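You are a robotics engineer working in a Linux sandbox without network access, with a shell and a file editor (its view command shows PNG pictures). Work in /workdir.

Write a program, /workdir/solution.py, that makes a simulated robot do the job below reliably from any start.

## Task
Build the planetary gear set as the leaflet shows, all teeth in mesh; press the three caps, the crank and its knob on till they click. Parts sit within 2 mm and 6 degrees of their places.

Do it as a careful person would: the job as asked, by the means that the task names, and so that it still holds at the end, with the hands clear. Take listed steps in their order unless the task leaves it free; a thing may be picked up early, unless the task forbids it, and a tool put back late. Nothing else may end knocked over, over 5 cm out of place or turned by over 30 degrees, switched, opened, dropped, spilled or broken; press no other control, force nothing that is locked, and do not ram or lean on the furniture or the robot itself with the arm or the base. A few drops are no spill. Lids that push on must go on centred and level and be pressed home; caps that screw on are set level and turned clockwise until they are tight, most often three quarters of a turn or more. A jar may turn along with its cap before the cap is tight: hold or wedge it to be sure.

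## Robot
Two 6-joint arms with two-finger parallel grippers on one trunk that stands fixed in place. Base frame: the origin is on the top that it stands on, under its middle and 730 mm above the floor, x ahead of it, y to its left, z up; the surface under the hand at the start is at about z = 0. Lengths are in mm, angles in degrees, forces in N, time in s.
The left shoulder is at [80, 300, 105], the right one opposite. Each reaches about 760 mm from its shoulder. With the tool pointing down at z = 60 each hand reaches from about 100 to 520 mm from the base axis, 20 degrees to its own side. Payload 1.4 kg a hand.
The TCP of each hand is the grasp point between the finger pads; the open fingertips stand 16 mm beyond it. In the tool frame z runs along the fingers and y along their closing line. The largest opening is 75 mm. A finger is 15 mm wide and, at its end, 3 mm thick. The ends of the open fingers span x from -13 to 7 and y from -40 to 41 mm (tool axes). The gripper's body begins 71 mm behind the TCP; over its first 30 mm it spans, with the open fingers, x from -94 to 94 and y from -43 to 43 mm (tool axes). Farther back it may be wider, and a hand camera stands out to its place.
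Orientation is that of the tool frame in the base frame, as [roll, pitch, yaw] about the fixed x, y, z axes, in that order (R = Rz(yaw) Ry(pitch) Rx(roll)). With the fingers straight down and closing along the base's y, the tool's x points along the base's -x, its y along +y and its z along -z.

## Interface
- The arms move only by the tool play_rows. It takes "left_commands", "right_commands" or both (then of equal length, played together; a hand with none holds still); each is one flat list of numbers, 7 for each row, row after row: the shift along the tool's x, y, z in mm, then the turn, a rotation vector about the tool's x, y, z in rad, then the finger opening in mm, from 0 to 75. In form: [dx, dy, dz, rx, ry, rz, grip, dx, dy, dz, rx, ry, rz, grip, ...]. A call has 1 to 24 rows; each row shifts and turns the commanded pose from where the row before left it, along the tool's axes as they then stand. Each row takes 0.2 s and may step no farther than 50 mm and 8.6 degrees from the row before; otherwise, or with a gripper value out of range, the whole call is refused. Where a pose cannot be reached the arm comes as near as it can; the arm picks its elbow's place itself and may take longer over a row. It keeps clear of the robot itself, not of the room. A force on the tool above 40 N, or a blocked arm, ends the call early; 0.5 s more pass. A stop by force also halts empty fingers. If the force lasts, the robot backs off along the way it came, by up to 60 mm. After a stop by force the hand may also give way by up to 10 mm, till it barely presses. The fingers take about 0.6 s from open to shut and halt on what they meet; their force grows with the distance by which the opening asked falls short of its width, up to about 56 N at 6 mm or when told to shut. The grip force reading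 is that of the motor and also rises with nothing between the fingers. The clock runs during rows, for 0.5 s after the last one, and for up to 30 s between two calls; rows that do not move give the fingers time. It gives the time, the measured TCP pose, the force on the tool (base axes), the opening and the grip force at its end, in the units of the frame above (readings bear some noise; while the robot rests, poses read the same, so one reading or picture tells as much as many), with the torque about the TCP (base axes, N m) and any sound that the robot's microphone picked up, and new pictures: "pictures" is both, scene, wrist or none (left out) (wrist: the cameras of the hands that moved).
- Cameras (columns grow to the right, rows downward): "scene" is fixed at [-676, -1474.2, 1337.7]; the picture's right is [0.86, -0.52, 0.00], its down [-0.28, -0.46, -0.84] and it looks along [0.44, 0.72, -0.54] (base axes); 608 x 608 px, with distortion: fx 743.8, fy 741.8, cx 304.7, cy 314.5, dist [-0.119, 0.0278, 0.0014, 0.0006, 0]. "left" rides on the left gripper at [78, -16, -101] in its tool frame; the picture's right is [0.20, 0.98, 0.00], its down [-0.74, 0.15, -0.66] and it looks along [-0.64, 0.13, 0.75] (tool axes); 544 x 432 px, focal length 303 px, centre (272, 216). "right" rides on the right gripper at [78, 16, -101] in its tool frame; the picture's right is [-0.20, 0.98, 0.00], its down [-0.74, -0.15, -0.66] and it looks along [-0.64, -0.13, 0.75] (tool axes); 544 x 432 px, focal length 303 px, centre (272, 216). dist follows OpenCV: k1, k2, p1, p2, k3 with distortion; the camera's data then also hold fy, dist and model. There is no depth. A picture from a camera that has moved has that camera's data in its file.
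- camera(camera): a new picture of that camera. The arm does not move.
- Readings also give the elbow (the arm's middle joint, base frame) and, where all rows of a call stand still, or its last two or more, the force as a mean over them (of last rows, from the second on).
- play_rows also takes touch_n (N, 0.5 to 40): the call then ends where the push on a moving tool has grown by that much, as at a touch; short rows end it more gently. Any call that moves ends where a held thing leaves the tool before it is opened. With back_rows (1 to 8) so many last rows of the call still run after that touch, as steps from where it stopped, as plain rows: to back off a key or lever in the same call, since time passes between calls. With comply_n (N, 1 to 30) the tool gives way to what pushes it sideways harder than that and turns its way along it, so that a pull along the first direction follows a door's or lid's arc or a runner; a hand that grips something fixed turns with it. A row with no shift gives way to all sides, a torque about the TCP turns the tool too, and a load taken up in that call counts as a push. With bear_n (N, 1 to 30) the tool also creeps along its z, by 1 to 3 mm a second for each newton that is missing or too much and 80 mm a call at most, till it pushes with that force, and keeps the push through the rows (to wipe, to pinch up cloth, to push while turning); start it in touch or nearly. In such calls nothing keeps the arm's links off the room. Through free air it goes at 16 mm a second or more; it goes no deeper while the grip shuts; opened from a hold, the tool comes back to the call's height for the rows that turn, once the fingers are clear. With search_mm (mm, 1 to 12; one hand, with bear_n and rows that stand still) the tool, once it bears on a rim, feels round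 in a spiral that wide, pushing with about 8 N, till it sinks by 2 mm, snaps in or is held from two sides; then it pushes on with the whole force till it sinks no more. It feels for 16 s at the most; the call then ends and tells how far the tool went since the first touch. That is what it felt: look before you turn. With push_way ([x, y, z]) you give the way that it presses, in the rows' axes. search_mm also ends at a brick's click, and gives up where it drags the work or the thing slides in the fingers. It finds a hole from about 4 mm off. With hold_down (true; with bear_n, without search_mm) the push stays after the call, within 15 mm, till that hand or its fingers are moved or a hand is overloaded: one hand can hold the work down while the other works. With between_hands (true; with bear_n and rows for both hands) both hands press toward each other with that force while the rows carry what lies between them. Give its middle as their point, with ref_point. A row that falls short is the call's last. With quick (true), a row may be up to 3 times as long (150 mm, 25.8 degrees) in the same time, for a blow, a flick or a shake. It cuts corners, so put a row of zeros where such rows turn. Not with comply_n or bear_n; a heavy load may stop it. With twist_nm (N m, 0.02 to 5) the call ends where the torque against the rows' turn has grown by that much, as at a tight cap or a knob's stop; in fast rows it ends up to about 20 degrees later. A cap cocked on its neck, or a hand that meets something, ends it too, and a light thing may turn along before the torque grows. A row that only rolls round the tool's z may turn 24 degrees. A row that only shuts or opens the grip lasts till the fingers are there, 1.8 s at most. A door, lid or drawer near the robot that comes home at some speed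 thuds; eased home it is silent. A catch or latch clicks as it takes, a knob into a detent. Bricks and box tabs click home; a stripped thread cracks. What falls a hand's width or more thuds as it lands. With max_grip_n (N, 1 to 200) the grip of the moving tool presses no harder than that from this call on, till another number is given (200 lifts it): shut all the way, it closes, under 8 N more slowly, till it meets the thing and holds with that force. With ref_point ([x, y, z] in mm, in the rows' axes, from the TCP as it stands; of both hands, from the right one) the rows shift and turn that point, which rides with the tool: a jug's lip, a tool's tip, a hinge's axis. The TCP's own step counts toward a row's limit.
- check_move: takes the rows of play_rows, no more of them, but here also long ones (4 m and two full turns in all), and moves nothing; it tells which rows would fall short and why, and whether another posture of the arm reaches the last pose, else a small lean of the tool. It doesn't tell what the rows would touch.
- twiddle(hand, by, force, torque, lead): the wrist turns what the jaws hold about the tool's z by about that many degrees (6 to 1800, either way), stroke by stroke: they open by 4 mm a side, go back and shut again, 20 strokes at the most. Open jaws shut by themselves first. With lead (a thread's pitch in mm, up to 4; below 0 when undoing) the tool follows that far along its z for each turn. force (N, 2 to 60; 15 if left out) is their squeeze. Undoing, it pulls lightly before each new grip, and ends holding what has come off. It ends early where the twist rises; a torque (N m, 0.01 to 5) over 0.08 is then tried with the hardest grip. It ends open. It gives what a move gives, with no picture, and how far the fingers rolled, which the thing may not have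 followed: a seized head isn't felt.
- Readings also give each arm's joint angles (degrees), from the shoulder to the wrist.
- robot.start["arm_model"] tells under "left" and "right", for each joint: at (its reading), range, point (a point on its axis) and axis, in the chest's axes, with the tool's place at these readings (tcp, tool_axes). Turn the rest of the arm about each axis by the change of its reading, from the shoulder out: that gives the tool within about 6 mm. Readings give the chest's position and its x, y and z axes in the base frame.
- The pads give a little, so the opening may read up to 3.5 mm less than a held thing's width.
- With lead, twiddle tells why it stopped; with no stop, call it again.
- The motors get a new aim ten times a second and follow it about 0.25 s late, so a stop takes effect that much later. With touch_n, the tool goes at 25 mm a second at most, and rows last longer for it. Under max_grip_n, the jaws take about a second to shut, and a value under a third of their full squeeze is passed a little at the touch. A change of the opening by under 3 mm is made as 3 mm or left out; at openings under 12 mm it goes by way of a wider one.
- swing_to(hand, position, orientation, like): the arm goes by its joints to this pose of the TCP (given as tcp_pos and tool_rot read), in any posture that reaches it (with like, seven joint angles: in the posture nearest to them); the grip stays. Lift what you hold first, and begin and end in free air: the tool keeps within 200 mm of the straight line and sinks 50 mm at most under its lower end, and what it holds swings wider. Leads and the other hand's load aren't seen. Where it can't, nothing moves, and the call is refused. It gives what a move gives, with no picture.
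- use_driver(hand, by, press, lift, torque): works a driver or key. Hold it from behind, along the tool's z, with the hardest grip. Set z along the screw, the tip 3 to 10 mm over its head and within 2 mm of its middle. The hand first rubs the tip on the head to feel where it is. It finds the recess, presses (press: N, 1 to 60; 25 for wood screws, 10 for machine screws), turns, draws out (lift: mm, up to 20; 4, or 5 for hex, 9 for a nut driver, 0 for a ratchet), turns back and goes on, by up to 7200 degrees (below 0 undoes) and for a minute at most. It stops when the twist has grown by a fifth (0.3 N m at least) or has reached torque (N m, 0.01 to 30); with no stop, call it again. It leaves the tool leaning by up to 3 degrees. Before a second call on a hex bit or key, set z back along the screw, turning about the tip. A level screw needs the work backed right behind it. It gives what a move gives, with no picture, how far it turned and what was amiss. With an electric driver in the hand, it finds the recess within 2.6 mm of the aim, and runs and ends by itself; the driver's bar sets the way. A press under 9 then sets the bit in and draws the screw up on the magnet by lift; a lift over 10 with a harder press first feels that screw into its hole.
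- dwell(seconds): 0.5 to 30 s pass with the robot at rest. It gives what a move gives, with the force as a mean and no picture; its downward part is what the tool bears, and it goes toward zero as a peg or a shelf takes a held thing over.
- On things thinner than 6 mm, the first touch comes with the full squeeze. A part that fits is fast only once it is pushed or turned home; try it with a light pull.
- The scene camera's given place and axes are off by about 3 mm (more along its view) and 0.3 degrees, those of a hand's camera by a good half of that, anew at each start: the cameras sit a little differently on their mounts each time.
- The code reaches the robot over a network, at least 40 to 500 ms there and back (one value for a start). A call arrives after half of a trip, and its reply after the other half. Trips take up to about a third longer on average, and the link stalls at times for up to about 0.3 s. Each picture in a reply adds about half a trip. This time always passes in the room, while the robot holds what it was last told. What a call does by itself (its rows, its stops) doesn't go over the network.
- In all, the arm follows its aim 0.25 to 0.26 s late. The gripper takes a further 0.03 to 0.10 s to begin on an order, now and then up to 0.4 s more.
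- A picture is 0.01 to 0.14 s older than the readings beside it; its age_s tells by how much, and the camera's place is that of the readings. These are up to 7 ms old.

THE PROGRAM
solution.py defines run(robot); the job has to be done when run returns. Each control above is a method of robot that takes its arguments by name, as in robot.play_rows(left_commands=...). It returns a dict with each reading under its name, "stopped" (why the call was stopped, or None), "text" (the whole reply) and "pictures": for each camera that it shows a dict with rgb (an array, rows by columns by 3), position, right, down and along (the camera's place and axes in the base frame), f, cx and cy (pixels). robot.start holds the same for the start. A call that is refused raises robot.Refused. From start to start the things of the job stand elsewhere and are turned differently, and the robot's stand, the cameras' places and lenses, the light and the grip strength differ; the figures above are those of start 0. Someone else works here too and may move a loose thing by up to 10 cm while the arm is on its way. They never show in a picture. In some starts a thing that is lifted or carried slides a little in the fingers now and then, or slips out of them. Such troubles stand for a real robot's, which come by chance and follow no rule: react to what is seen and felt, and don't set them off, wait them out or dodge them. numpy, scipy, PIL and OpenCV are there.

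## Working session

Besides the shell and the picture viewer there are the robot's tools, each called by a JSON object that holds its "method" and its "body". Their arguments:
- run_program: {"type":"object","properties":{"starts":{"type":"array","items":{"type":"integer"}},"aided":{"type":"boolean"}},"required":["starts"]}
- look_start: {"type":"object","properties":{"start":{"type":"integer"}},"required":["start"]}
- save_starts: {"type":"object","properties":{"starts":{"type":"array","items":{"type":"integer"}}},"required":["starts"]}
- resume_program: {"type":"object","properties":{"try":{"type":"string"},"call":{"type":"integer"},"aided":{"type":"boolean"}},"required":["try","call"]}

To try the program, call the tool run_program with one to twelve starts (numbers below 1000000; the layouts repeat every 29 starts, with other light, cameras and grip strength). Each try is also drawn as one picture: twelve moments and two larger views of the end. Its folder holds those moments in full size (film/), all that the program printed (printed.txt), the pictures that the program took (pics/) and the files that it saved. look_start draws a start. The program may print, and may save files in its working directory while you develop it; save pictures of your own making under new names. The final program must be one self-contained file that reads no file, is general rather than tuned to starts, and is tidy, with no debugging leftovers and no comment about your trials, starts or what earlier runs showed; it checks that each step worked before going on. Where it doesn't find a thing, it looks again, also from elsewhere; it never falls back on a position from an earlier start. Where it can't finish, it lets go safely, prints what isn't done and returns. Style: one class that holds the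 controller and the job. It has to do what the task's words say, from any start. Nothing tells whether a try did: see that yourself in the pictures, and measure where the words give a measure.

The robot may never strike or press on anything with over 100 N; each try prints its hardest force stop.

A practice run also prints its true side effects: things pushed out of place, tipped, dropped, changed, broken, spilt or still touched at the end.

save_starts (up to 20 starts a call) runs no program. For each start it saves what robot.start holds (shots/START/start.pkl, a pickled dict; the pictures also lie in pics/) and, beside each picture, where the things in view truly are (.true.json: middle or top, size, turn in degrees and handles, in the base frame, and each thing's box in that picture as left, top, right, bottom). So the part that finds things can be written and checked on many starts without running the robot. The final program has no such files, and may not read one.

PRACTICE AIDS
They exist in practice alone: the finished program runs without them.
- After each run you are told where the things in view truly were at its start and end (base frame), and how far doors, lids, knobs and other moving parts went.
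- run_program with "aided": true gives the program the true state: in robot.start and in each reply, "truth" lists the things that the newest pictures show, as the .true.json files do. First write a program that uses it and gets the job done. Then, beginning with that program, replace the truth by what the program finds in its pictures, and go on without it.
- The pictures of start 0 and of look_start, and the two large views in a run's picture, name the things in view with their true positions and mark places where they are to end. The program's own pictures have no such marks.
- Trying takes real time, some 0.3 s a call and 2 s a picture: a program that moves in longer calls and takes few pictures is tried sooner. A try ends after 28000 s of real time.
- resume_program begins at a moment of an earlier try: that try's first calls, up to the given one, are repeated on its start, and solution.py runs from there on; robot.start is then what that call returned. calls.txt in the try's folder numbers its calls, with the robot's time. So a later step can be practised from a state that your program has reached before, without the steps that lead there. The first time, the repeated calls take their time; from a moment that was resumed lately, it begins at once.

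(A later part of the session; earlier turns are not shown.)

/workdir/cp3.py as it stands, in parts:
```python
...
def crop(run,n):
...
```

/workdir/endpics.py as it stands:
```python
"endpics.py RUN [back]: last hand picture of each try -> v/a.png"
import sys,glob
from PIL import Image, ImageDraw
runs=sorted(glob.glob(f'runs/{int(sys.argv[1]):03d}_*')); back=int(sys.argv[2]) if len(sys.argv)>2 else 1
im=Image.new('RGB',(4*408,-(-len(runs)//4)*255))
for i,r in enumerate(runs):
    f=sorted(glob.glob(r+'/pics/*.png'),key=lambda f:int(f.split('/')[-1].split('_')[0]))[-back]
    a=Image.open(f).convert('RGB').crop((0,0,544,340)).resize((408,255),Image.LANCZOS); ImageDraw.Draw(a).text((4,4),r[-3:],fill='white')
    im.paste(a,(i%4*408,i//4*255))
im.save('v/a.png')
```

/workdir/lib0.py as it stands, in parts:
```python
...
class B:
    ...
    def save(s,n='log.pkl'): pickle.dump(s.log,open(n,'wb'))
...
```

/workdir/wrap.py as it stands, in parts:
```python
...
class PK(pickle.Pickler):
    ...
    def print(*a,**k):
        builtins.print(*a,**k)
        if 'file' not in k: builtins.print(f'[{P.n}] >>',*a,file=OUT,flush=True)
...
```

{"method": "run_program", "body": {"starts": [146,147,148,149,150,151,152,153]}}

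```text
start 146: the program ran to its end; ended at 884 s after 625 calls; force stops 0; side effects: none; picture: runs/052_start146/film.png
truly, at the start (base frame, mm): gear base middle [360.0, 40.0, 18.0], turned -90.0 degrees; ring gear middle [332.0, 255.0, 6.0], turned -102.0 degrees; planet gear middle [328.0, -229.0, 6.0], turned 12.0 degrees; planet gear middle [340.0, 139.0, 6.0], turned 7.0 degrees; planet gear middle [188.0, 4.0, 6.0], turned -13.0 degrees; sun gear middle [307.0, -119.0, 21.0], turned -71.0 degrees; planet carrier middle [131.0, 134.0, 4.0], turned 128.0 degrees; pin cap middle [257.0, 89.0, 6.0], turned 140.0 degrees; pin cap middle [231.0, 198.0, 6.0], turned -76.0 degrees; pin cap middle [263.0, -266.0, 6.0], turned -4.0 degrees; crank arm middle [245.0, -165.0, 9.0], turned -93.0 degrees; crank knob middle [245.0, 46.0, 7.0], turned -134.0 degrees; square stem middle [435.0, -330.0, 60.0], turned -90.0 degrees; vise head middle [340.0, -305.0, 23.0], turned -98.0 degrees; brass sleeve middle [350.0, -375.0, 18.0], turned -82.0 degrees; rotary crank middle [267.0, -319.0, 12.0], turned -80.0 degrees
truly, at the end (base frame, mm): gear base middle [361.0, 38.0, 18.0], turned -91.0 degrees; ring gear middle [361.0, 39.0, 15.0], turned 21.0 degrees; planet gear middle [346.0, 64.0, 15.0], turned 47.0 degrees; planet gear middle [346.0, 12.0, 15.0], turned 166.0 degrees; planet gear middle [391.0, 38.0, 15.0], turned -71.0 degrees; sun gear middle [361.0, 38.0, 30.0], turned 90.0 degrees; planet carrier middle [358.0, 44.0, 25.0], turned 29.0 degrees; pin cap middle [346.0, 64.0, 36.0], turned 24.0 degrees; pin cap middle [346.0, 12.0, 36.0], turned 135.0 degrees; pin cap middle [391.0, 38.0, 36.0], turned -104.0 degrees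; crank arm middle [361.0, 20.0, 52.0], turned -91.0 degrees; crank knob middle [360.0, 0.0, 63.0], turned -122.0 degrees; knurled nut middle [270.0, -400.0, 7.0], turned 90.0 degrees; jaw shaft middle [255.0, -530.0, 24.0], turned 90.0 degrees; brass sleeve middle [350.0, -375.0, 18.0], turned -82.0 degrees; rotary crank middle [267.0, -319.0, 12.0], turned -80.0 degrees
The gear set is built.

start 147: the program ran to its end; ended at 1051 s after 690 calls; force stops 0; side effects: none; picture: runs/052_start147/film.png
truly, at the start (base frame, mm): gear base middle [347.0, 20.0, 18.0], turned -78.0 degrees; ring gear middle [286.0, 312.0, 6.0], turned 173.0 degrees; planet gear middle [242.0, -140.0, 6.0], turned 16.0 degrees; planet gear middle [198.0, -224.0, 6.0], turned 141.0 degrees; planet gear middle [466.0, -20.0, 6.0], turned 94.0 degrees; sun gear middle [217.0, -26.0, 21.0], turned -22.0 degrees; planet carrier middle [128.0, 89.0, 4.0], turned -49.0 degrees; pin cap middle [392.0, 188.0, 6.0], turned -83.0 degrees; pin cap middle [374.0, -168.0, 6.0], turned -97.0 degrees; pin cap middle [447.0, -265.0, 6.0], turned 141.0 degrees; crank arm middle [217.0, 76.0, 9.0], turned 88.0 degrees; crank knob middle [373.0, -257.0, 7.0], turned -93.0 degrees; square stem middle [435.0, -330.0, 60.0], turned -90.0 degrees; vise head middle [340.0, -305.0, 23.0], turned -98.0 degrees; brass sleeve middle [350.0, -375.0, 18.0], turned -82.0 degrees; rotary crank middle [267.0, -319.0, 12.0], turned -80.0 degrees
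truly, at the end (base frame, mm): gear base middle [346.0, 18.0, 18.0], turned -79.0 degrees; ring gear middle [346.0, 17.0, 15.0], turned -57.0 degrees; planet gear middle [326.0, 40.0, 15.0], turned 90.0 degrees; planet gear middle [376.0, 24.0, 15.0], turned 30.0 degrees; planet gear middle [337.0, -11.0, 15.0], turned -1.0 degrees; sun gear middle [347.0, 17.0, 30.0], turned 40.0 degrees; planet carrier middle [353.0, 19.0, 25.0], turned -78.0 degrees; pin cap middle [337.0, -11.0, 36.0], turned -39.0 degrees; pin cap middle [326.0, 40.0, 36.0], turned 24.0 degrees; crank arm middle [360.0, 29.0, 52.0], turned 41.0 degrees; crank knob middle [375.0, 42.0, 63.0], turned 178.0 degrees; knurled nut middle [270.0, -400.0, 7.0], turned 90.0 degrees; jaw shaft middle [255.0, -530.0, 24.0], turned 90.0 degrees; brass sleeve middle [350.0, -375.0, 18.0], turned -82.0 degrees; rotary crank middle [267.0, -319.0, 12.0], turned -80.0 degrees; vise head middle [340.0, -305.0, 23.0], turned -98.0 degrees
Setback: the ring gear is no longer there.
The gear set is built.

start 148: the program ran to its end; ended at 1196 s after 659 calls; force stops 0; side effects: none; picture: runs/052_start148/film.png
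truly, at the start (base frame, mm): gear base middle [401.0, 70.0, 18.0], turned -81.0 degrees; ring gear middle [433.0, 229.0, 6.0], turned -87.0 degrees; planet gear middle [333.0, -41.0, 6.0], turned -138.0 degrees; planet gear middle [398.0, -196.0, 6.0], turned 162.0 degrees; planet gear middle [335.0, -111.0, 6.0], turned -157.0 degrees; sun gear middle [185.0, -93.0, 21.0], turned 114.0 degrees; planet carrier middle [418.0, -69.0, 4.0], turned 126.0 degrees; pin cap middle [295.0, -214.0, 6.0], turned -144.0 degrees; pin cap middle [476.0, -154.0, 6.0], turned -86.0 degrees; pin cap middle [390.0, -142.0, 6.0], turned 164.0 degrees; crank arm middle [258.0, -121.0, 9.0], turned 113.0 degrees; crank knob middle [277.0, 123.0, 7.0], turned 152.0 degrees; vise head middle [390.0, -305.0, 23.0], turned -98.0 degrees; square stem middle [485.0, -330.0, 60.0], turned -90.0 degrees; brass sleeve middle [400.0, -375.0, 18.0], turned -82.0 degrees; knurled nut middle [320.0, -400.0, 7.0], turned 90.0 degrees
truly, at the end (base frame, mm): gear base middle [399.0, 72.0, 18.0], turned -80.0 degrees; ring gear middle [399.0, 72.0, 15.0], turned 172.0 degrees; planet gear middle [389.0, 43.0, 15.0], turned 58.0 degrees; planet gear middle [380.0, 95.0, 15.0], turned -122.0 degrees; planet gear middle [429.0, 77.0, 15.0], turned -91.0 degrees; sun gear middle [399.0, 71.0, 30.0], turned -21.0 degrees; planet carrier middle [397.0, 65.0, 25.0], turned 159.0 degrees; pin cap middle [429.0, 77.0, 36.0], turned 145.0 degrees; pin cap middle [380.0, 95.0, 36.0], turned -41.0 degrees; pin cap middle [389.0, 43.0, 36.0], turned -56.0 degrees; crank arm middle [382.0, 78.0, 52.0], turned 159.0 degrees; crank knob middle [364.0, 85.0, 63.0], turned -169.0 degrees; knurled nut middle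 [320.0, -400.0, 7.0], turned 90.0 degrees; jaw shaft middle [305.0, -530.0, 24.0], turned 90.0 degrees; rotary crank middle [317.0, -319.0, 12.0], turned -80.0 degrees; brass sleeve middle [400.0, -375.0, 18.0], turned -82.0 degrees
Setback: the ring gear is no longer there.
The gear set is built.

start 149: the program ran to its end; ended at 971 s after 621 calls; force stops 0; side effects: none; picture: runs/052_start149/film.png
truly, at the start (base frame, mm): gear base middle [398.0, 31.0, 18.0], turned -86.0 degrees; ring gear middle [426.0, 194.0, 6.0], turned -173.0 degrees; planet gear middle [187.0, 105.0, 6.0], turned 34.0 degrees; planet gear middle [110.0, -22.0, 6.0], turned 169.0 degrees; planet gear middle [548.0, -210.0, 6.0], turned 17.0 degrees; sun gear middle [281.0, -255.0, 21.0], turned -162.0 degrees; planet carrier middle [541.0, 325.0, 4.0], turned -23.0 degrees; pin cap middle [514.0, -69.0, 6.0], turned -117.0 degrees; pin cap middle [280.0, 37.0, 6.0], turned 134.0 degrees; pin cap middle [218.0, -22.0, 6.0], turned 146.0 degrees; crank arm middle [299.0, -135.0, 9.0], turned 124.0 degrees; crank knob middle [454.0, -63.0, 7.0], turned -57.0 degrees; vise head middle [390.0, -305.0, 23.0], turned -98.0 degrees; square stem middle [485.0, -330.0, 60.0], turned -90.0 degrees; brass sleeve middle [400.0, -375.0, 18.0], turned -82.0 degrees; rotary crank middle [317.0, -319.0, 12.0], turned -80.0 degrees
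truly, at the end (base frame, mm): gear base middle [396.0, 29.0, 18.0], turned -84.0 degrees; ring gear middle [396.0, 30.0, 15.0], turned -152.0 degrees; planet gear middle [384.0, 2.0, 15.0], turned -155.0 degrees; planet gear middle [426.0, 33.0, 15.0], turned -35.0 degrees; planet gear middle [378.0, 53.0, 15.0], turned 83.0 degrees; sun gear middle [396.0, 29.0, 30.0], turned -85.0 degrees; planet carrier middle [403.0, 30.0, 25.0], turned -83.0 degrees; pin cap middle [426.0, 33.0, 36.0], turned 35.0 degrees; pin cap middle [384.0, 2.0, 36.0], turned -18.0 degrees; pin cap middle [378.0, 54.0, 36.0], turned -158.0 degrees; crank arm middle [397.0, 11.0, 52.0], turned -85.0 degrees; crank knob middle [399.0, -8.0, 63.0], turned -138.0 degrees; knurled nut middle [320.0, -400.0, 7.0], turned 90.0 degrees; jaw shaft middle [305.0, -530.0, 24.0], turned 90.0 degrees; rotary crank middle [317.0, -319.0, 12.0], turned -80.0 degrees; brass sleeve middle [400.0, -375.0, 18.0], turned -82.0 degrees
The gear set is built.

start 150: the program ran to its end; ended at 881 s after 691 calls; force stops 0; side effects: none; picture: runs/052_start150/film.png
truly, at the start (base frame, mm): gear base middle [418.0, -31.0, 18.0], turned -88.0 degrees; ring gear middle [394.0, 264.0, 6.0], turned 102.0 degrees; planet gear middle [235.0, -182.0, 6.0], turned -57.0 degrees; planet gear middle [294.0, -58.0, 6.0], turned 73.0 degrees; planet gear middle [432.0, -145.0, 6.0], turned 83.0 degrees; sun gear middle [219.0, -28.0, 21.0], turned 64.0 degrees; planet carrier middle [266.0, 203.0, 4.0], turned -172.0 degrees; pin cap middle [252.0, 116.0, 6.0], turned -22.0 degrees; pin cap middle [290.0, 30.0, 6.0], turned 121.0 degrees; pin cap middle [494.0, 110.0, 6.0], turned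 -37.0 degrees; crank arm middle [152.0, -23.0, 9.0], turned 80.0 degrees; crank knob middle [324.0, -253.0, 7.0], turned 119.0 degrees; vise head middle [390.0, -355.0, 23.0], turned -98.0 degrees; square stem middle [485.0, -380.0, 60.0], turned -90.0 degrees; rotary crank middle [317.0, -369.0, 12.0], turned -80.0 degrees; brass sleeve middle [400.0, -425.0, 18.0], turned -82.0 degrees
truly, at the end (base frame, mm): gear base middle [416.0, -29.0, 18.0], turned -89.0 degrees; ring gear middle [416.0, -30.0, 15.0], turned 72.0 degrees; planet gear middle [402.0, -56.0, 15.0], turned -102.0 degrees; planet gear middle [446.0, -28.0, 15.0], turned 17.0 degrees; planet gear middle [400.0, -4.0, 15.0], turned 139.0 degrees; sun gear middle [416.0, -29.0, 30.0], turned 152.0 degrees; planet carrier middle [423.0, -29.0, 25.0], turned -89.0 degrees; pin cap middle [402.0, -56.0, 36.0], turned -68.0 degrees; pin cap middle [446.0, -29.0, 36.0], turned -95.0 degrees; pin cap middle [400.0, -4.0, 36.0], turned 133.0 degrees; crank arm middle [400.0, -21.0, 52.0], turned 152.0 degrees; crank knob middle [382.0, -12.0, 63.0], turned 110.0 degrees; knurled nut middle [320.0, -450.0, 7.0], turned 90.0 degrees; rotary crank middle [317.0, -369.0, 12.0], turned -80.0 degrees; brass sleeve middle [400.0, -425.0, 18.0], turned -82.0 degrees; vise head middle [390.0, -355.0, 23.0], turned -98.0 degrees
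The gear set is built.

start 151: the program ran to its end; ended at 780 s after 629 calls; force stops 0; side effects: none; picture: runs/052_start151/film.png
truly, at the start (base frame, mm): gear base middle [371.0, -63.0, 18.0], turned -113.0 degrees; ring gear middle [402.0, 214.0, 6.0], turned -128.0 degrees; planet gear middle [120.0, -80.0, 6.0], turned 90.0 degrees; planet gear middle [236.0, 4.0, 6.0], turned -141.0 degrees; planet gear middle [175.0, -166.0, 6.0], turned -62.0 degrees; sun gear middle [419.0, -212.0, 21.0], turned 151.0 degrees; planet carrier middle [153.0, 47.0, 4.0], turned 93.0 degrees; pin cap middle [271.0, 142.0, 6.0], turned 180.0 degrees; pin cap middle [352.0, -227.0, 6.0], turned -158.0 degrees; pin cap middle [397.0, 73.0, 6.0], turned -18.0 degrees; crank arm middle [387.0, -320.0, 9.0], turned -106.0 degrees; crank knob middle [251.0, -57.0, 7.0], turned 134.0 degrees; square stem middle [435.0, -380.0, 60.0], turned -90.0 degrees; vise head middle [340.0, -355.0, 23.0], turned -98.0 degrees; brass sleeve middle [350.0, -425.0, 18.0], turned -82.0 degrees; rotary crank middle [267.0, -369.0, 12.0], turned -80.0 degrees
truly, at the end (base frame, mm): gear base middle [372.0, -64.0, 18.0], turned -112.0 degrees; ring gear middle [372.0, -64.0, 15.0], turned -70.0 degrees; planet gear middle [348.0, -82.0, 15.0], turned 58.0 degrees; planet gear middle [400.0, -75.0, 15.0], turned 116.0 degrees; planet gear middle [367.0, -34.0, 15.0], turned -91.0 degrees; sun gear middle [372.0, -63.0, 30.0], turned -144.0 degrees; planet carrier middle [378.0, -66.0, 25.0], turned -113.0 degrees; pin cap middle [399.0, -75.0, 36.0], turned -166.0 degrees; pin cap middle [348.0, -82.0, 36.0], turned 167.0 degrees; pin cap middle [368.0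, -34.0, 36.0], turned -16.0 degrees; crank arm middle [361.0, -49.0, 52.0], turned 127.0 degrees; crank knob middle [349.0, -33.0, 63.0], turned 173.0 degrees; knurled nut middle [270.0, -450.0, 7.0], turned 90.0 degrees; rotary crank middle [267.0, -369.0, 12.0], turned -80.0 degrees; brass sleeve middle [350.0, -425.0, 18.0], turned -82.0 degrees; vise head middle [340.0, -355.0, 23.0], turned -98.0 degrees
The gear set is built.

start 152: the program ran to its end; ended at 1292 s after 765 calls; force stops 0; side effects: none; picture: runs/052_start152/film.png
truly, at the start (base frame, mm): gear base middle [421.0, 206.0, 18.0], turned 1.0 degrees; ring gear middle [140.0, 46.0, 6.0], turned 82.0 degrees; planet gear middle [381.0, -53.0, 6.0], turned -88.0 degrees; planet gear middle [315.0, -227.0, 6.0], turned -170.0 degrees; planet gear middle [501.0, -264.0, 6.0], turned 4.0 degrees; sun gear middle [281.0, -31.0, 21.0], turned 178.0 degrees; planet carrier middle [239.0, 266.0, 4.0], turned 114.0 degrees; pin cap middle [424.0, -76.0, 6.0], turned -95.0 degrees; pin cap middle [359.0, -253.0, 6.0], turned 12.0 degrees; pin cap middle [387.0, -6.0, 6.0], turned 163.0 degrees; crank arm middle [222.0, -269.0, 9.0], turned -153.0 degrees; crank knob middle [239.0, -136.0, 7.0], turned 89.0 degrees; square stem middle [435.0, -380.0, 60.0], turned -90.0 degrees; vise head middle [340.0, -355.0, 23.0], turned -98.0 degrees; brass sleeve middle [350.0, -425.0, 18.0], turned -82.0 degrees; rotary crank middle [267.0, -369.0, 12.0], turned -80.0 degrees
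truly, at the end (base frame, mm): gear base middle [419.0, 206.0, 18.0], turned 2.0 degrees; ring gear middle [419.0, 206.0, 15.0], turned 174.0 degrees; planet gear middle [446.0, 192.0, 15.0], turned -69.0 degrees; planet gear middle [418.0, 236.0, 15.0], turned 81.0 degrees; planet gear middle [394.0, 190.0, 15.0], turned -161.0 degrees; sun gear middle [419.0, 205.0, 30.0], turned 91.0 degrees; planet carrier middle [413.0, 202.0, 25.0], turned 121.0 degrees; pin cap middle [394.0, 190.0, 36.0], turned 81.0 degrees; pin cap middle [446.0, 192.0, 36.0], turned 62.0 degrees; pin cap middle [418.0, 236.0, 36.0], turned -10.0 degrees; crank arm middle [437.0, 206.0, 52.0], turned 1.0 degrees; crank knob middle [457.0, 206.0, 63.0], turned -109.0 degrees; knurled nut middle [270.0, -450.0, 7.0], turned 90.0 degrees; rotary crank middle [267.0, -369.0, 12.0], turned -80.0 degrees; brass sleeve middle [350.0, -425.0, 18.0], turned -82.0 degrees; vise head middle [340.0, -355.0, 23.0], turned -98.0 degrees
The gear set is built.

start 153: the program ran to its end; ended at 975 s after 655 calls; force stops 0; side effects: none; picture: runs/052_start153/film.png
truly, at the start (base frame, mm): gear base middle [359.0, 4.0, 18.0], turned -55.0 degrees; ring gear middle [414.0, 217.0, 6.0], turned -78.0 degrees; planet gear middle [220.0, -86.0, 6.0], turned 85.0 degrees; planet gear middle [199.0, -152.0, 6.0], turned 70.0 degrees; planet gear middle [201.0, -246.0, 6.0], turned 156.0 degrees; sun gear middle [318.0, -273.0, 21.0], turned 174.0 degrees; planet carrier middle [200.0, 71.0, 4.0], turned 21.0 degrees; pin cap middle [475.0, -57.0, 6.0], turned -177.0 degrees; crank arm middle [321.0, -176.0, 9.0], turned 36.0 degrees; crank knob middle [236.0, -33.0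, 7.0], turned -125.0 degrees; square stem middle [435.0, -380.0, 60.0], turned -90.0 degrees; vise head middle [340.0, -355.0, 23.0], turned -98.0 degrees; brass sleeve middle [350.0, -425.0, 18.0], turned -82.0 degrees; rotary crank middle [267.0, -369.0, 12.0], turned -80.0 degrees; knurled nut middle [270.0, -450.0, 7.0], turned 90.0 degrees; vise pedestal middle [370.0, -570.0, 16.0], turned -90.0 degrees
truly, at the end (base frame, mm): gear base middle [358.0, 3.0, 18.0], turned -55.0 degrees; ring gear middle [358.0, 3.0, 15.0], turned -123.0 degrees; planet gear middle [330.0, 15.0, 15.0], turned 173.0 degrees; planet gear middle [361.0, -27.0, 15.0], turned 114.0 degrees; planet gear middle [382.0, 20.0, 15.0], turned -155.0 degrees; sun gear middle [358.0, 2.0, 30.0], turned -146.0 degrees; planet carrier middle [358.0, -4.0, 25.0], turned -176.0 degrees; pin cap middle [361.0, -27.0, 36.0], turned 172.0 degrees; pin cap middle [331.0, 15.0, 36.0], turned -113.0 degrees; pin cap middle [382.0, 20.0, 36.0], turned -24.0 degrees; crank arm middle [368.0, -12.0, 52.0], turned -55.0 degrees; crank knob middle [380.0, -29.0, 63.0], turned -134.0 degrees; knurled nut middle [270.0, -450.0, 7.0], turned 90.0 degrees; rotary crank middle [267.0, -369.0, 12.0], turned -80.0 degrees; brass sleeve middle [350.0, -425.0, 18.0], turned -82.0 degrees; vise head middle [340.0, -355.0, 23.0], turned -98.0 degrees
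Setback: the pin cap is not to be seen.
The gear set is built.
```

```bash
cd /workdir && python endpics.py 052
```

```text
(no output)
```

View /workdir/v/a.png

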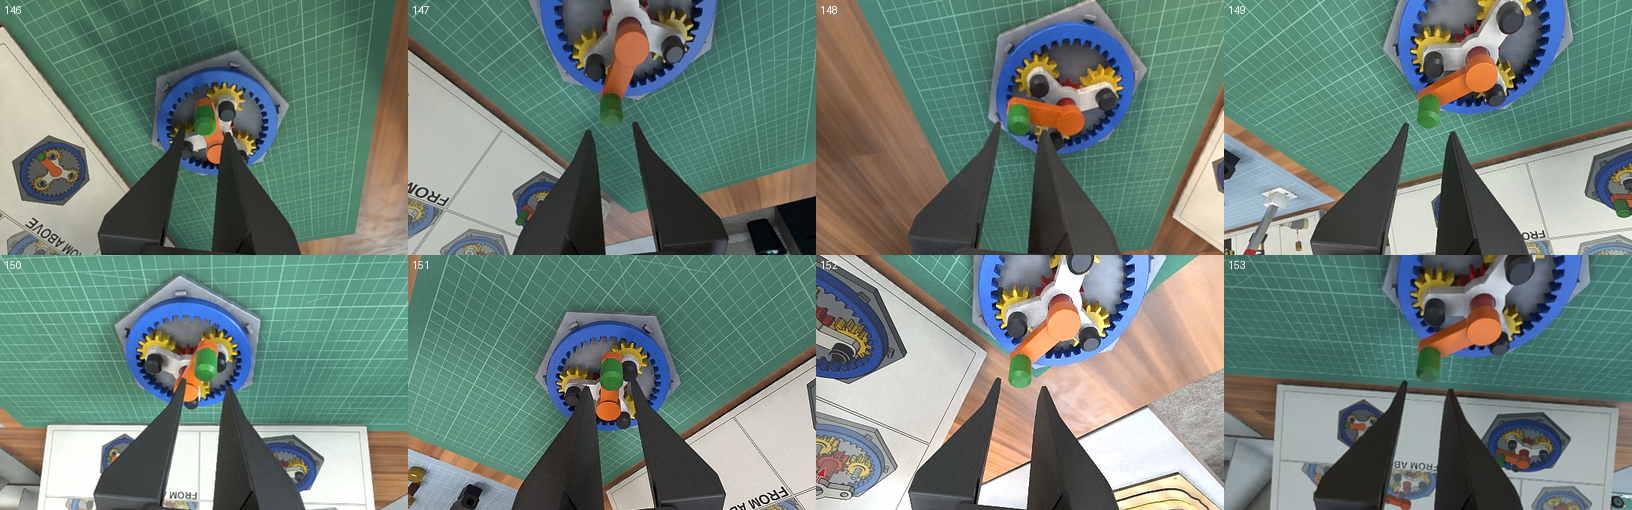

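```bash
cd /workdir && ls runs/052_start147/pics/*.png | tail -22 | tr '\n' ' '; ls runs/052_start147/film; cat lastn.py
```

```text
runs/052_start147/pics/592_right.png runs/052_start147/pics/610_right.png runs/052_start147/pics/614_right.png runs/052_start147/pics/620_right.png runs/052_start147/pics/623_right.png runs/052_start147/pics/629_right.png runs/052_start147/pics/633_right.png runs/052_start147/pics/639_right.png runs/052_start147/pics/647_right.png runs/052_start147/pics/661_right.png runs/052_start147/pics/664_right.png runs/052_start147/pics/674_right.png runs/052_start147/pics/679_right.png runs/052_start147/pics/684_right.png runs/052_start147/pics/689_right.png runs/052_start147/pics/693_right.png runs/052_start147/pics/717_right.png runs/052_start147/pics/719_right.png runs/052_start147/pics/722_right.png runs/052_start147/pics/726_right.png runs/052_start147/pics/735_right.png runs/052_start147/pics/739_right.png 00_0s.png
01_36s.png
02_63s.png
03_126s.png
04_164s.png
05_236s.png
06_323s.png
07_453s.png
08_560s.png
09_770s.png
10_902s.png
11_1051s.png
"lastn.py RUN.START from to [cols] [crop]: pictures by index from the end"
import sys,glob
from PIL import Image, ImageDraw
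r,s=sys.argv[1].split('.'); d=f'runs/{int(r):03d}_start{s}'
fs=sorted(glob.glob(d+'/pics/*.png'),key=lambda f:int(f.split('/')[-1].split('_')[0]))
want=[int(a) for a in sys.argv[3:]]; fs=[f for f in fs if int(f.split('/')[-1].split('_')[0]) in want]
c=int(sys.argv[2]); W=1500//c; box=(142,60,402,280); H=W*220//260
im=Image.new('RGB',(c*W,-(-len(fs)//c)*H))
for i,f in enumerate(fs):
    a=Image.open(f).convert('RGB').crop(box).resize((W,H),Image.LANCZOS); ImageDraw.Draw(a).text((4,4),f.split('/')[-1],fill='red')
    im.paste(a,(i%c*W,i//c*H))
im.save('v/a.png')
```

{"method": "run_program", "body": {"starts": [154,155,156,157,158,159,160,161]}}

```text
start 154: the program ran to its end; ended at 860 s after 611 calls; force stops 0; side effects: none; picture: runs/053_start154/film.png
truly, at the start (base frame, mm): gear base middle [375.0, -14.0, 18.0], turned -89.0 degrees; ring gear middle [351.0, 212.0, 6.0], turned -169.0 degrees; planet gear middle [144.0, 3.0, 6.0], turned 125.0 degrees; planet gear middle [266.0, -37.0, 6.0], turned 85.0 degrees; planet gear middle [450.0, -194.0, 6.0], turned 168.0 degrees; sun gear middle [177.0, -163.0, 21.0], turned 131.0 degrees; planet carrier middle [127.0, 146.0, 4.0], turned -95.0 degrees; pin cap middle [142.0, -72.0, 6.0], turned 87.0 degrees; pin cap middle [439.0, 80.0, 6.0], turned 98.0 degrees; pin cap middle [374.0, -228.0, 6.0], turned -165.0 degrees; crank arm middle [263.0, -130.0, 9.0], turned 27.0 degrees; crank knob middle [252.0, 100.0, 7.0], turned 142.0 degrees; square stem middle [435.0, -380.0, 60.0], turned -90.0 degrees; vise head middle [340.0, -355.0, 23.0], turned -98.0 degrees; brass sleeve middle [350.0, -425.0, 18.0], turned -82.0 degrees; rotary crank middle [267.0, -369.0, 12.0],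 turned -80.0 degrees
truly, at the end (base frame, mm): gear base middle [377.0, -15.0, 18.0], turned -91.0 degrees; ring gear middle [377.0, -15.0, 15.0], turned -109.0 degrees; planet gear middle [362.0, -41.0, 15.0], turned 107.0 degrees; planet gear middle [362.0, 11.0, 15.0], turned 139.0 degrees; planet gear middle [407.0, -15.0, 15.0], turned -130.0 degrees; sun gear middle [377.0, -16.0, 30.0], turned -32.0 degrees; planet carrier middle [374.0, -9.0, 25.0], turned 29.0 degrees; pin cap middle [362.0, 11.0, 36.0], turned 113.0 degrees; pin cap middle [362.0, -41.0, 36.0], turned 79.0 degrees; pin cap middle [407.0, -15.0, 36.0], turned 85.0 degrees; crank arm middle [362.0, -6.0, 52.0], turned 149.0 degrees; crank knob middle [345.0, 4.0, 63.0], turned -172.0 degrees; knurled nut middle [270.0, -450.0, 7.0], turned 90.0 degrees; rotary crank middle [267.0, -369.0, 12.0], turned -80.0 degrees; brass sleeve middle [350.0, -425.0, 18.0], turned -82.0 degrees; vise head middle [340.0, -355.0, 23.0], turned -98.0 degrees
The gear set is built.

start 155: the program ran to its end; ended at 1042 s after 739 calls; force stops 0; side effects: none; picture: runs/053_start155/film.png
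truly, at the start (base frame, mm): gear base middle [360.0, -10.0, 18.0], turned -90.0 degrees; ring gear middle [388.0, 148.0, 6.0], turned 30.0 degrees; planet gear middle [383.0, -157.0, 6.0], turned -53.0 degrees; planet gear middle [298.0, -212.0, 6.0], turned 169.0 degrees; planet gear middle [341.0, -283.0, 6.0], turned -6.0 degrees; sun gear middle [162.0, 11.0, 21.0], turned -9.0 degrees; planet carrier middle [139.0, 174.0, 4.0], turned -79.0 degrees; pin cap middle [252.0, -151.0, 6.0], turned 15.0 degrees; pin cap middle [456.0, -104.0, 6.0], turned 4.0 degrees; pin cap middle [232.0, -87.0, 6.0], turned 134.0 degrees; crank arm middle [223.0, -213.0, 9.0], turned -79.0 degrees; crank knob middle [418.0, -264.0, 7.0], turned 146.0 degrees; square stem middle [435.0, -380.0, 60.0], turned -90.0 degrees; vise head middle [340.0, -355.0, 23.0], turned -98.0 degrees; brass sleeve middle [350.0, -425.0, 18.0], turned -82.0 degrees; rotary crank middle [267.0, -369.0, 12.0], turned -80.0 degrees
truly, at the end (base frame, mm): gear base middle [352.0, -10.0, 18.0], turned -85.0 degrees; ring gear middle [352.0, -11.0, 15.0], turned -3.0 degrees; planet gear middle [334.0, 14.0, 15.0], turned -6.0 degrees; planet gear middle [340.0, -38.0, 15.0], turned 86.0 degrees; planet gear middle [382.0, -7.0, 15.0], turned 53.0 degrees; sun gear middle [352.0, -10.0, 30.0], turned -27.0 degrees; planet carrier middle [349.0, -17.0, 25.0], turned 156.0 degrees; pin cap middle [335.0, 14.0, 36.0], turned 74.0 degrees; pin cap middle [339.0, -38.0, 36.0], turned -127.0 degrees; pin cap middle [382.0, -8.0, 36.0], turned -29.0 degrees; crank arm middle [336.0, -2.0, 52.0], turned 153.0 degrees; crank knob middle [318.0, 7.0, 63.0], turned 94.0 degrees; knurled nut middle [270.0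, -450.0, 7.0], turned 90.0 degrees; rotary crank middle [267.0, -369.0, 12.0], turned -80.0 degrees; brass sleeve middle [350.0, -425.0, 18.0], turned -82.0 degrees; vise head middle [340.0, -355.0, 23.0], turned -98.0 degrees
Setback: the ring gear is not to be seen.
The gear set is built.

start 156: the program ran to its end; ended at 1007 s after 681 calls; force stops 0; side effects: none; picture: runs/053_start156/film.png
truly, at the start (base frame, mm): gear base middle [415.0, 144.0, 18.0], turned -93.0 degrees; ring gear middle [407.0, 323.0, 6.0], turned -136.0 degrees; planet gear middle [198.0, -10.0, 6.0], turned 156.0 degrees; planet gear middle [113.0, -13.0, 6.0], turned 165.0 degrees; planet gear middle [408.0, -25.0, 6.0], turned 15.0 degrees; sun gear middle [346.0, -13.0, 21.0], turned 48.0 degrees; planet carrier middle [278.0, 188.0, 4.0], turned -88.0 degrees; pin cap middle [184.0, 244.0, 6.0], turned 10.0 degrees; pin cap middle [456.0, 49.0, 6.0], turned 113.0 degrees; pin cap middle [298.0, 304.0, 6.0], turned 51.0 degrees; crank arm middle [205.0, 72.0, 9.0], turned -104.0 degrees; brass sleeve middle [400.0, -275.0, 18.0], turned -82.0 degrees; square stem middle [485.0, -230.0, 60.0], turned -90.0 degrees; vise head middle [390.0, -205.0, 23.0], turned -98.0 degrees; knurled nut middle [320.0, -300.0, 7.0], turned 90.0 degrees; rotary crank middle [317.0, -219.0, 12.0], turned -80.0 degrees
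truly, at the end (base frame, mm): gear base middle [414.0, 144.0, 18.0], turned -92.0 degrees; ring gear middle [414.0, 145.0, 15.0], turned -140.0 degrees; planet gear middle [444.0, 144.0, 15.0], turned -72.0 degrees; planet gear middle [399.0, 171.0, 15.0], turned 15.0 degrees; planet gear middle [398.0, 119.0, 15.0], turned 16.0 degrees; sun gear middle [413.0, 144.0, 30.0], turned 28.0 degrees; planet carrier middle [421.0, 144.0, 25.0], turned -92.0 degrees; pin cap middle [444.0, 144.0, 36.0], turned -112.0 degrees; pin cap middle [399.0, 171.0, 36.0], turned -76.0 degrees; pin cap middle [398.0, 119.0, 36.0], turned 58.0 degrees; crank arm middle [429.0, 153.0, 52.0], turned 28.0 degrees; crank knob middle [447.0, 162.0, 63.0], turned 129.0 degrees; jaw shaft middle [305.0, -430.0, 24.0], turned 90.0 degrees; knurled nut middle [320.0, -300.0, 7.0], turned 90.0 degrees; vise pedestal middle [420.0, -420.0, 16.0], turned -90.0 degrees; bobbin rest middle [322.0, -618.0, 23.0], turned -93.0 degrees
The gear set is built.

start 157: the program ran to its end; ended at 930 s after 728 calls; force stops 0; side effects: none; picture: runs/053_start157/film.png
truly, at the start (base frame, mm): gear base middle [433.0, 59.0, 18.0], turned -175.0 degrees; ring gear middle [455.0, 258.0, 6.0], turned -86.0 degrees; planet gear middle [364.0, -127.0, 6.0], turned 46.0 degrees; planet gear middle [299.0, -191.0, 6.0], turned -139.0 degrees; planet gear middle [284.0, -58.0, 6.0], turned -140.0 degrees; sun gear middle [591.0, -230.0, 21.0], turned -56.0 degrees; planet carrier middle [289.0, 201.0, 4.0], turned -28.0 degrees; pin cap middle [492.0, -91.0, 6.0], turned -10.0 degrees; pin cap middle [158.0, -33.0, 6.0], turned -139.0 degrees; pin cap middle [233.0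, 121.0, 6.0], turned 143.0 degrees; crank arm middle [528.0, -223.0, 9.0], turned -98.0 degrees; crank knob middle [446.0, -218.0, 7.0], turned 5.0 degrees; vise head middle [390.0, -305.0, 23.0], turned -98.0 degrees; square stem middle [485.0, -330.0, 60.0], turned -90.0 degrees; brass sleeve middle [400.0, -375.0, 18.0], turned -82.0 degrees; rotary crank middle [317.0, -319.0, 12.0], turned -80.0 degrees
truly, at the end (base frame, mm): gear base middle [432.0, 60.0, 18.0], turned -174.0 degrees; ring gear middle [432.0, 61.0, 15.0], turned -53.0 degrees; planet gear middle [404.0, 72.0, 15.0], turned 82.0 degrees; planet gear middle [435.0, 30.0, 15.0], turned -6.0 degrees; planet gear middle [456.0, 78.0, 15.0], turned 25.0 degrees; sun gear middle [432.0, 60.0, 30.0], turned -55.0 degrees; planet carrier middle [425.0, 63.0, 25.0], turned 66.0 degrees; pin cap middle [435.0, 30.0, 36.0], turned 147.0 degrees; pin cap middle [456.0, 78.0, 36.0], turned -84.0 degrees; pin cap middle [405.0, 73.0, 36.0], turned 120.0 degrees; crank arm middle [442.0, 45.0, 52.0], turned -55.0 degrees; crank knob middle [454.0, 29.0, 63.0], turned -180.0 degrees; knurled nut middle [320.0, -400.0, 7.0], turned 90.0 degrees; jaw shaft middle [305.0, -530.0, 24.0], turned 90.0 degrees; rotary crank middle [317.0, -319.0, 12.0], turned -80.0 degrees; brass sleeve middle [400.0, -375.0, 18.0], turned -82.0 degrees
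Setback: the planet gear cannot be fitted as it is held.
The gear set is built.

start 158: the program ran to its end; ended at 805 s after 636 calls; force stops 0; side effects: none; picture: runs/053_start158/film.png
truly, at the start (base frame, mm): gear base middle [399.0, 256.0, 18.0], turned 174.0 degrees; ring gear middle [422.0, 420.0, 6.0], turned -107.0 degrees; planet gear middle [377.0, 23.0, 6.0], turned -128.0 degrees; planet gear middle [225.0, -5.0, 6.0], turned -155.0 degrees; planet gear middle [248.0, 156.0, 6.0], turned 118.0 degrees; sun gear middle [283.0, 94.0, 21.0], turned 114.0 degrees; planet carrier middle [269.0, 524.0, 4.0], turned 31.0 degrees; pin cap middle [202.0, 191.0, 6.0], turned -89.0 degrees; pin cap middle [218.0, 288.0, 6.0], turned -142.0 degrees; pin cap middle [201.0, 454.0, 6.0], turned 154.0 degrees; crank arm middle [150.0, 267.0, 9.0], turned -77.0 degrees; crank knob middle [497.0, 143.0, 7.0], turned 27.0 degrees; vise pedestal middle [420.0, -320.0, 16.0], turned -90.0 degrees; brass sleeve middle [400.0, -175.0, 18.0], turned -82.0 degrees; knurled nut middle [320.0, -200.0, 7.0], turned 90.0 degrees; square stem middle [485.0, -130.0, 60.0], turned -90.0 degrees
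truly, at the end (base frame, mm): gear base middle [399.0, 256.0, 18.0], turned 173.0 degrees; ring gear middle [398.0, 256.0, 15.0], turned -105.0 degrees; planet gear middle [395.0, 226.0, 15.0], turned 71.0 degrees; planet gear middle [374.0, 274.0, 15.0], turned 101.0 degrees; planet gear middle [426.0, 268.0, 15.0], turned 103.0 degrees; sun gear middle [398.0, 256.0, 30.0], turned 23.0 degrees; planet carrier middle [398.0, 249.0, 25.0], turned 173.0 degrees; pin cap middle [426.0, 268.0, 36.0], turned 149.0 degrees; pin cap middle [395.0, 226.0, 36.0], turned 146.0 degrees; pin cap middle [374.0, 274.0, 36.0], turned 175.0 degrees; crank arm middle [405.0, 239.0, 52.0], turned -67.0 degrees; crank knob middle [413.0, 221.0, 63.0], turned -85.0 degrees; jaw shaft middle [305.0, -330.0, 24.0], turned 90.0 degrees; bobbin rest middle [322.0, -518.0, 23.0], turned -93.0 degrees; vise pedestal middle [420.0, -320.0, 16.0], turned -90.0 degrees; sight screen middle [447.0, -539.0, 33.0], turned -86.0 degrees
The gear set is built.

start 159: the program ran to its end; ended at 1130 s after 720 calls; force stops 0; side effects: none; picture: runs/053_start159/film.png
truly, at the start (base frame, mm): gear base middle [347.0, 12.0, 18.0], turned -101.0 degrees; ring gear middle [400.0, 164.0, 6.0], turned 86.0 degrees; planet gear middle [109.0, -50.0, 6.0], turned 68.0 degrees; planet gear middle [370.0, -227.0, 6.0], turned -54.0 degrees; planet gear middle [399.0, -134.0, 6.0], turned 51.0 degrees; sun gear middle [221.0, -55.0, 21.0], turned -10.0 degrees; planet carrier middle [262.0, 239.0, 4.0], turned 56.0 degrees; pin cap middle [224.0, 112.0, 6.0], turned -164.0 degrees; pin cap middle [181.0, 260.0, 6.0], turned -31.0 degrees; pin cap middle [352.0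, 283.0, 6.0], turned 22.0 degrees; crank arm middle [214.0, -139.0, 9.0], turned 109.0 degrees; crank knob middle [291.0, -151.0, 7.0], turned 71.0 degrees; square stem middle [435.0, -330.0, 60.0], turned -90.0 degrees; vise head middle [340.0, -305.0, 23.0], turned -98.0 degrees; brass sleeve middle [350.0, -375.0, 18.0], turned -82.0 degrees; rotary crank middle [267.0, -319.0, 12.0], turned -80.0 degrees
truly, at the end (base frame, mm): gear base middle [347.0, 13.0, 18.0], turned -101.0 degrees; ring gear middle [347.0, 13.0, 15.0], turned -60.0 degrees; planet gear middle [327.0, -10.0, 15.0], turned 65.0 degrees; planet gear middle [377.0, 8.0, 15.0], turned 5.0 degrees; planet gear middle [337.0, 42.0, 15.0], turned 97.0 degrees; sun gear middle [347.0, 13.0, 30.0], turned -131.0 degrees; planet carrier middle [354.0, 12.0, 25.0], turned -102.0 degrees; pin cap middle [337.0, 42.0, 36.0], turned 88.0 degrees; pin cap middle [376.0, 7.0, 36.0], turned 148.0 degrees; pin cap middle [327.0, -9.0, 36.0], turned -70.0 degrees; crank arm middle [334.0, 25.0, 52.0], turned 138.0 degrees; crank knob middle [319.0, 38.0, 63.0], turned -161.0 degrees; knurled nut middle [270.0, -400.0, 7.0], turned 90.0 degrees; jaw shaft middle [255.0, -530.0, 24.0], turned 90.0 degrees; brass sleeve middle [350.0, -375.0, 18.0], turned -82.0 degrees; rotary crank middle [267.0, -319.0, 12.0], turned -80.0 degrees
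Setback: the planet gear did not go on.
Setback: no hand can take the pin cap to its place.
The gear set is built.

start 160: the program ran to its end; ended at 1087 s after 659 calls; force stops 0; side effects: none; picture: runs/053_start160/film.png
truly, at the start (base frame, mm): gear base middle [455.0, 123.0, 18.0], turned -90.0 degrees; ring gear middle [446.0, 420.0, 6.0], turned 143.0 degrees; planet gear middle [271.0, -43.0, 6.0], turned -53.0 degrees; planet gear middle [353.0, -136.0, 6.0], turned -128.0 degrees; planet gear middle [297.0, 99.0, 6.0], turned -170.0 degrees; sun gear middle [589.0, -125.0, 21.0], turned 178.0 degrees; planet carrier middle [303.0, 313.0, 4.0], turned 124.0 degrees; pin cap middle [210.0, -49.0, 6.0], turned -49.0 degrees; pin cap middle [421.0, 316.0, 6.0], turned 71.0 degrees; pin cap middle [245.0, 157.0, 6.0], turned 126.0 degrees; crank arm middle [303.0, 156.0, 9.0], turned -167.0 degrees; crank knob middle [345.0, 70.0, 7.0], turned 111.0 degrees; brass sleeve middle [400.0, -275.0, 18.0], turned -82.0 degrees; square stem middle [485.0, -230.0, 60.0], turned -90.0 degrees; vise head middle [390.0, -205.0, 23.0], turned -98.0 degrees; knurled nut middle [320.0, -300.0, 7.0], turned 90.0 degrees
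truly, at the end (base frame, mm): gear base middle [449.0, 125.0, 18.0], turned -89.0 degrees; ring gear middle [449.0, 126.0, 15.0], turned 133.0 degrees; planet gear middle [435.0, 99.0, 15.0], turned -41.0 degrees; planet gear middle [479.0, 127.0, 15.0], turned -68.0 degrees; planet gear middle [433.0, 151.0, 15.0], turned 79.0 degrees; sun gear middle [448.0, 125.0, 30.0], turned 0.0 degrees; planet carrier middle [456.0, 126.0, 25.0], turned -88.0 degrees; pin cap middle [433.0, 151.0, 36.0], turned -94.0 degrees; pin cap middle [479.0, 126.0, 36.0], turned 115.0 degrees; pin cap middle [434.0, 99.0, 36.0], turned 133.0 degrees; crank arm middle [448.0, 107.0, 52.0], turned -90.0 degrees; crank knob middle [448.0, 87.0, 63.0], turned -47.0 degrees; jaw shaft middle [305.0, -430.0, 24.0], turned 90.0 degrees; knurled nut middle [320.0, -300.0, 7.0], turned 90.0 degrees; vise pedestal middle [420.0, -420.0, 16.0], turned -90.0 degrees; bobbin rest middle [322.0, -618.0, 23.0], turned -93.0 degrees
The gear set is built.

start 161: the program ran to its end; ended at 1015 s after 629 calls; force stops 0; side effects: none; picture: runs/053_start161/film.png
truly, at the start (base frame, mm): gear base middle [385.0, 112.0, 18.0], turned -93.0 degrees; ring gear middle [449.0, 331.0, 6.0], turned -94.0 degrees; planet gear middle [393.0, -130.0, 6.0], turned -174.0 degrees; planet gear middle [172.0, 48.0, 6.0], turned 80.0 degrees; planet gear middle [189.0, 202.0, 6.0], turned -161.0 degrees; sun gear middle [401.0, -11.0, 21.0], turned -47.0 degrees; planet carrier middle [319.0, 321.0, 4.0], turned 128.0 degrees; pin cap middle [303.0, 401.0, 6.0], turned -71.0 degrees; pin cap middle [271.0, 7.0, 6.0], turned -178.0 degrees; pin cap middle [236.0, 118.0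, 6.0], turned 140.0 degrees; crank arm middle [344.0, -7.0, 9.0], turned 105.0 degrees; crank knob middle [358.0, 237.0, 7.0], turned 54.0 degrees; brass sleeve middle [400.0, -275.0, 18.0], turned -82.0 degrees; vise head middle [390.0, -205.0, 23.0], turned -98.0 degrees; rotary crank middle [317.0, -219.0, 12.0], turned -80.0 degrees; vise pedestal middle [420.0, -420.0, 16.0], turned -90.0 degrees
truly, at the end (base frame, mm): gear base middle [386.0, 111.0, 18.0], turned -93.0 degrees; ring gear middle [386.0, 111.0, 15.0], turned 9.0 degrees; planet gear middle [372.0, 138.0, 15.0], turned 16.0 degrees; planet gear middle [370.0, 86.0, 15.0], turned 14.0 degrees; planet gear middle [416.0, 110.0, 15.0], turned 136.0 degrees; sun gear middle [386.0, 111.0, 30.0], turned -123.0 degrees; planet carrier middle [383.0, 117.0, 25.0], turned 27.0 degrees; pin cap middle [416.0, 110.0, 36.0], turned -25.0 degrees; pin cap middle [370.0, 86.0, 36.0], turned 23.0 degrees; pin cap middle [372.0, 138.0, 36.0], turned -81.0 degrees; crank arm middle [371.0, 121.0, 52.0], turned 147.0 degrees; crank knob middle [354.0, 131.0, 63.0], turned 113.0 degrees; jaw shaft middle [305.0, -430.0, 24.0], turned 90.0 degrees; knurled nut middle [320.0, -300.0, 7.0], turned 90.0 degrees; vise pedestal middle [420.0, -420.0, 16.0], turned -90.0 degrees; bobbin rest middle [322.0, -618.0, 23.0], turned -93.0 degrees
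The gear set is built.
```

```bash
cd /workdir && python endpics.py 053 && cp v/a.png v/end053.png && python - <<'EOF'
from PIL import Image, ImageDraw
fs=[f'runs/052_start147/pics/{n}_right.png' for n in (614,623,633,679,684,726)]
im=Image.new('RGB',(1500,800))
for i,f in enumerate(fs):
    a=Image.open(f).convert('RGB').resize((500,397)); ImageDraw.Draw(a).text((4,4),f[-13:],fill='red'); im.paste(a,(i%3*500,i//3*400))
im.save('v/b.png')
EOF
head -5 runs/053_start159/calls.txt; wc -l runs/053_start159/calls.txt
```

```text
1 2.1 s play_rows
2 3.4 s dwell
3 3.7 s camera
4 7.1 s play_rows
5 8.4 s dwell
720 runs/053_start159/calls.txt
```

View /workdir/v/end053.png

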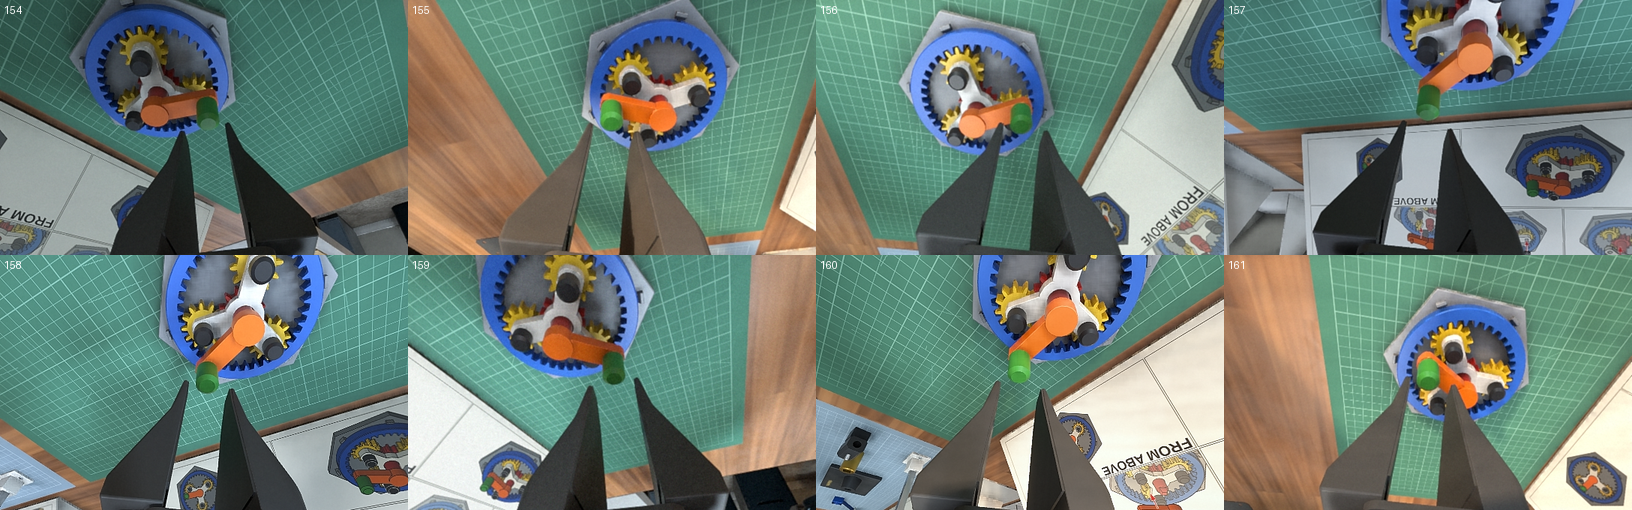

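View /workdir/v/b.png

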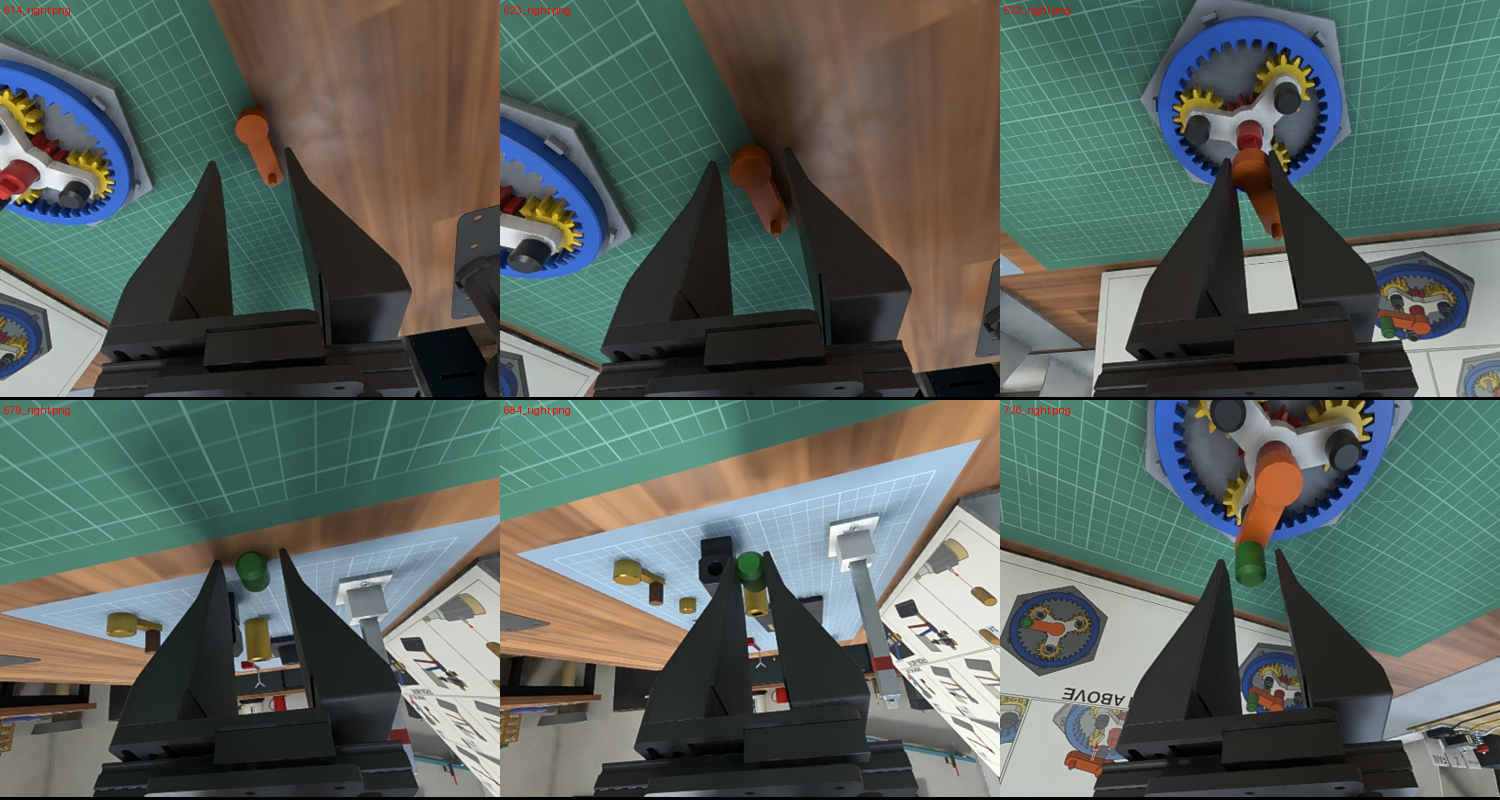

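```bash
cd /workdir && cat > k28.py <<'EOF'
import sys,glob,json
from PIL import Image, ImageDraw
r,s=sys.argv[1].split('.'); d=f'runs/{int(r):03d}_start{s}'; a,b=int(sys.argv[2]),int(sys.argv[3]); out=sys.argv[4]
num=lambda f:int(f.split('/')[-1].split('_')[0])
fs=[f for f in sorted(glob.glob(d+'/pics/*.png'),key=num) if a<=num(f)<=b]
c=8; W=200; H=130
im=Image.new('RGB',(c*W,-(-len(fs)//c)*H))
for i,f in enumerate(fs):
    p=Image.open(f).convert('RGB').crop((60,0,484,276)).resize((W,H),Image.LANCZOS); ImageDraw.Draw(p).text((3,3),f.split('/')[-1][:-4],fill='red'); im.paste(p,(i%c*W,i//c*H))
im.save(out); print(len(fs))
EOF
python k28.py 53.159 140 520 v/a.png; python k28.py 53.155 50 330 v/b.png
```

```text
52
50
```

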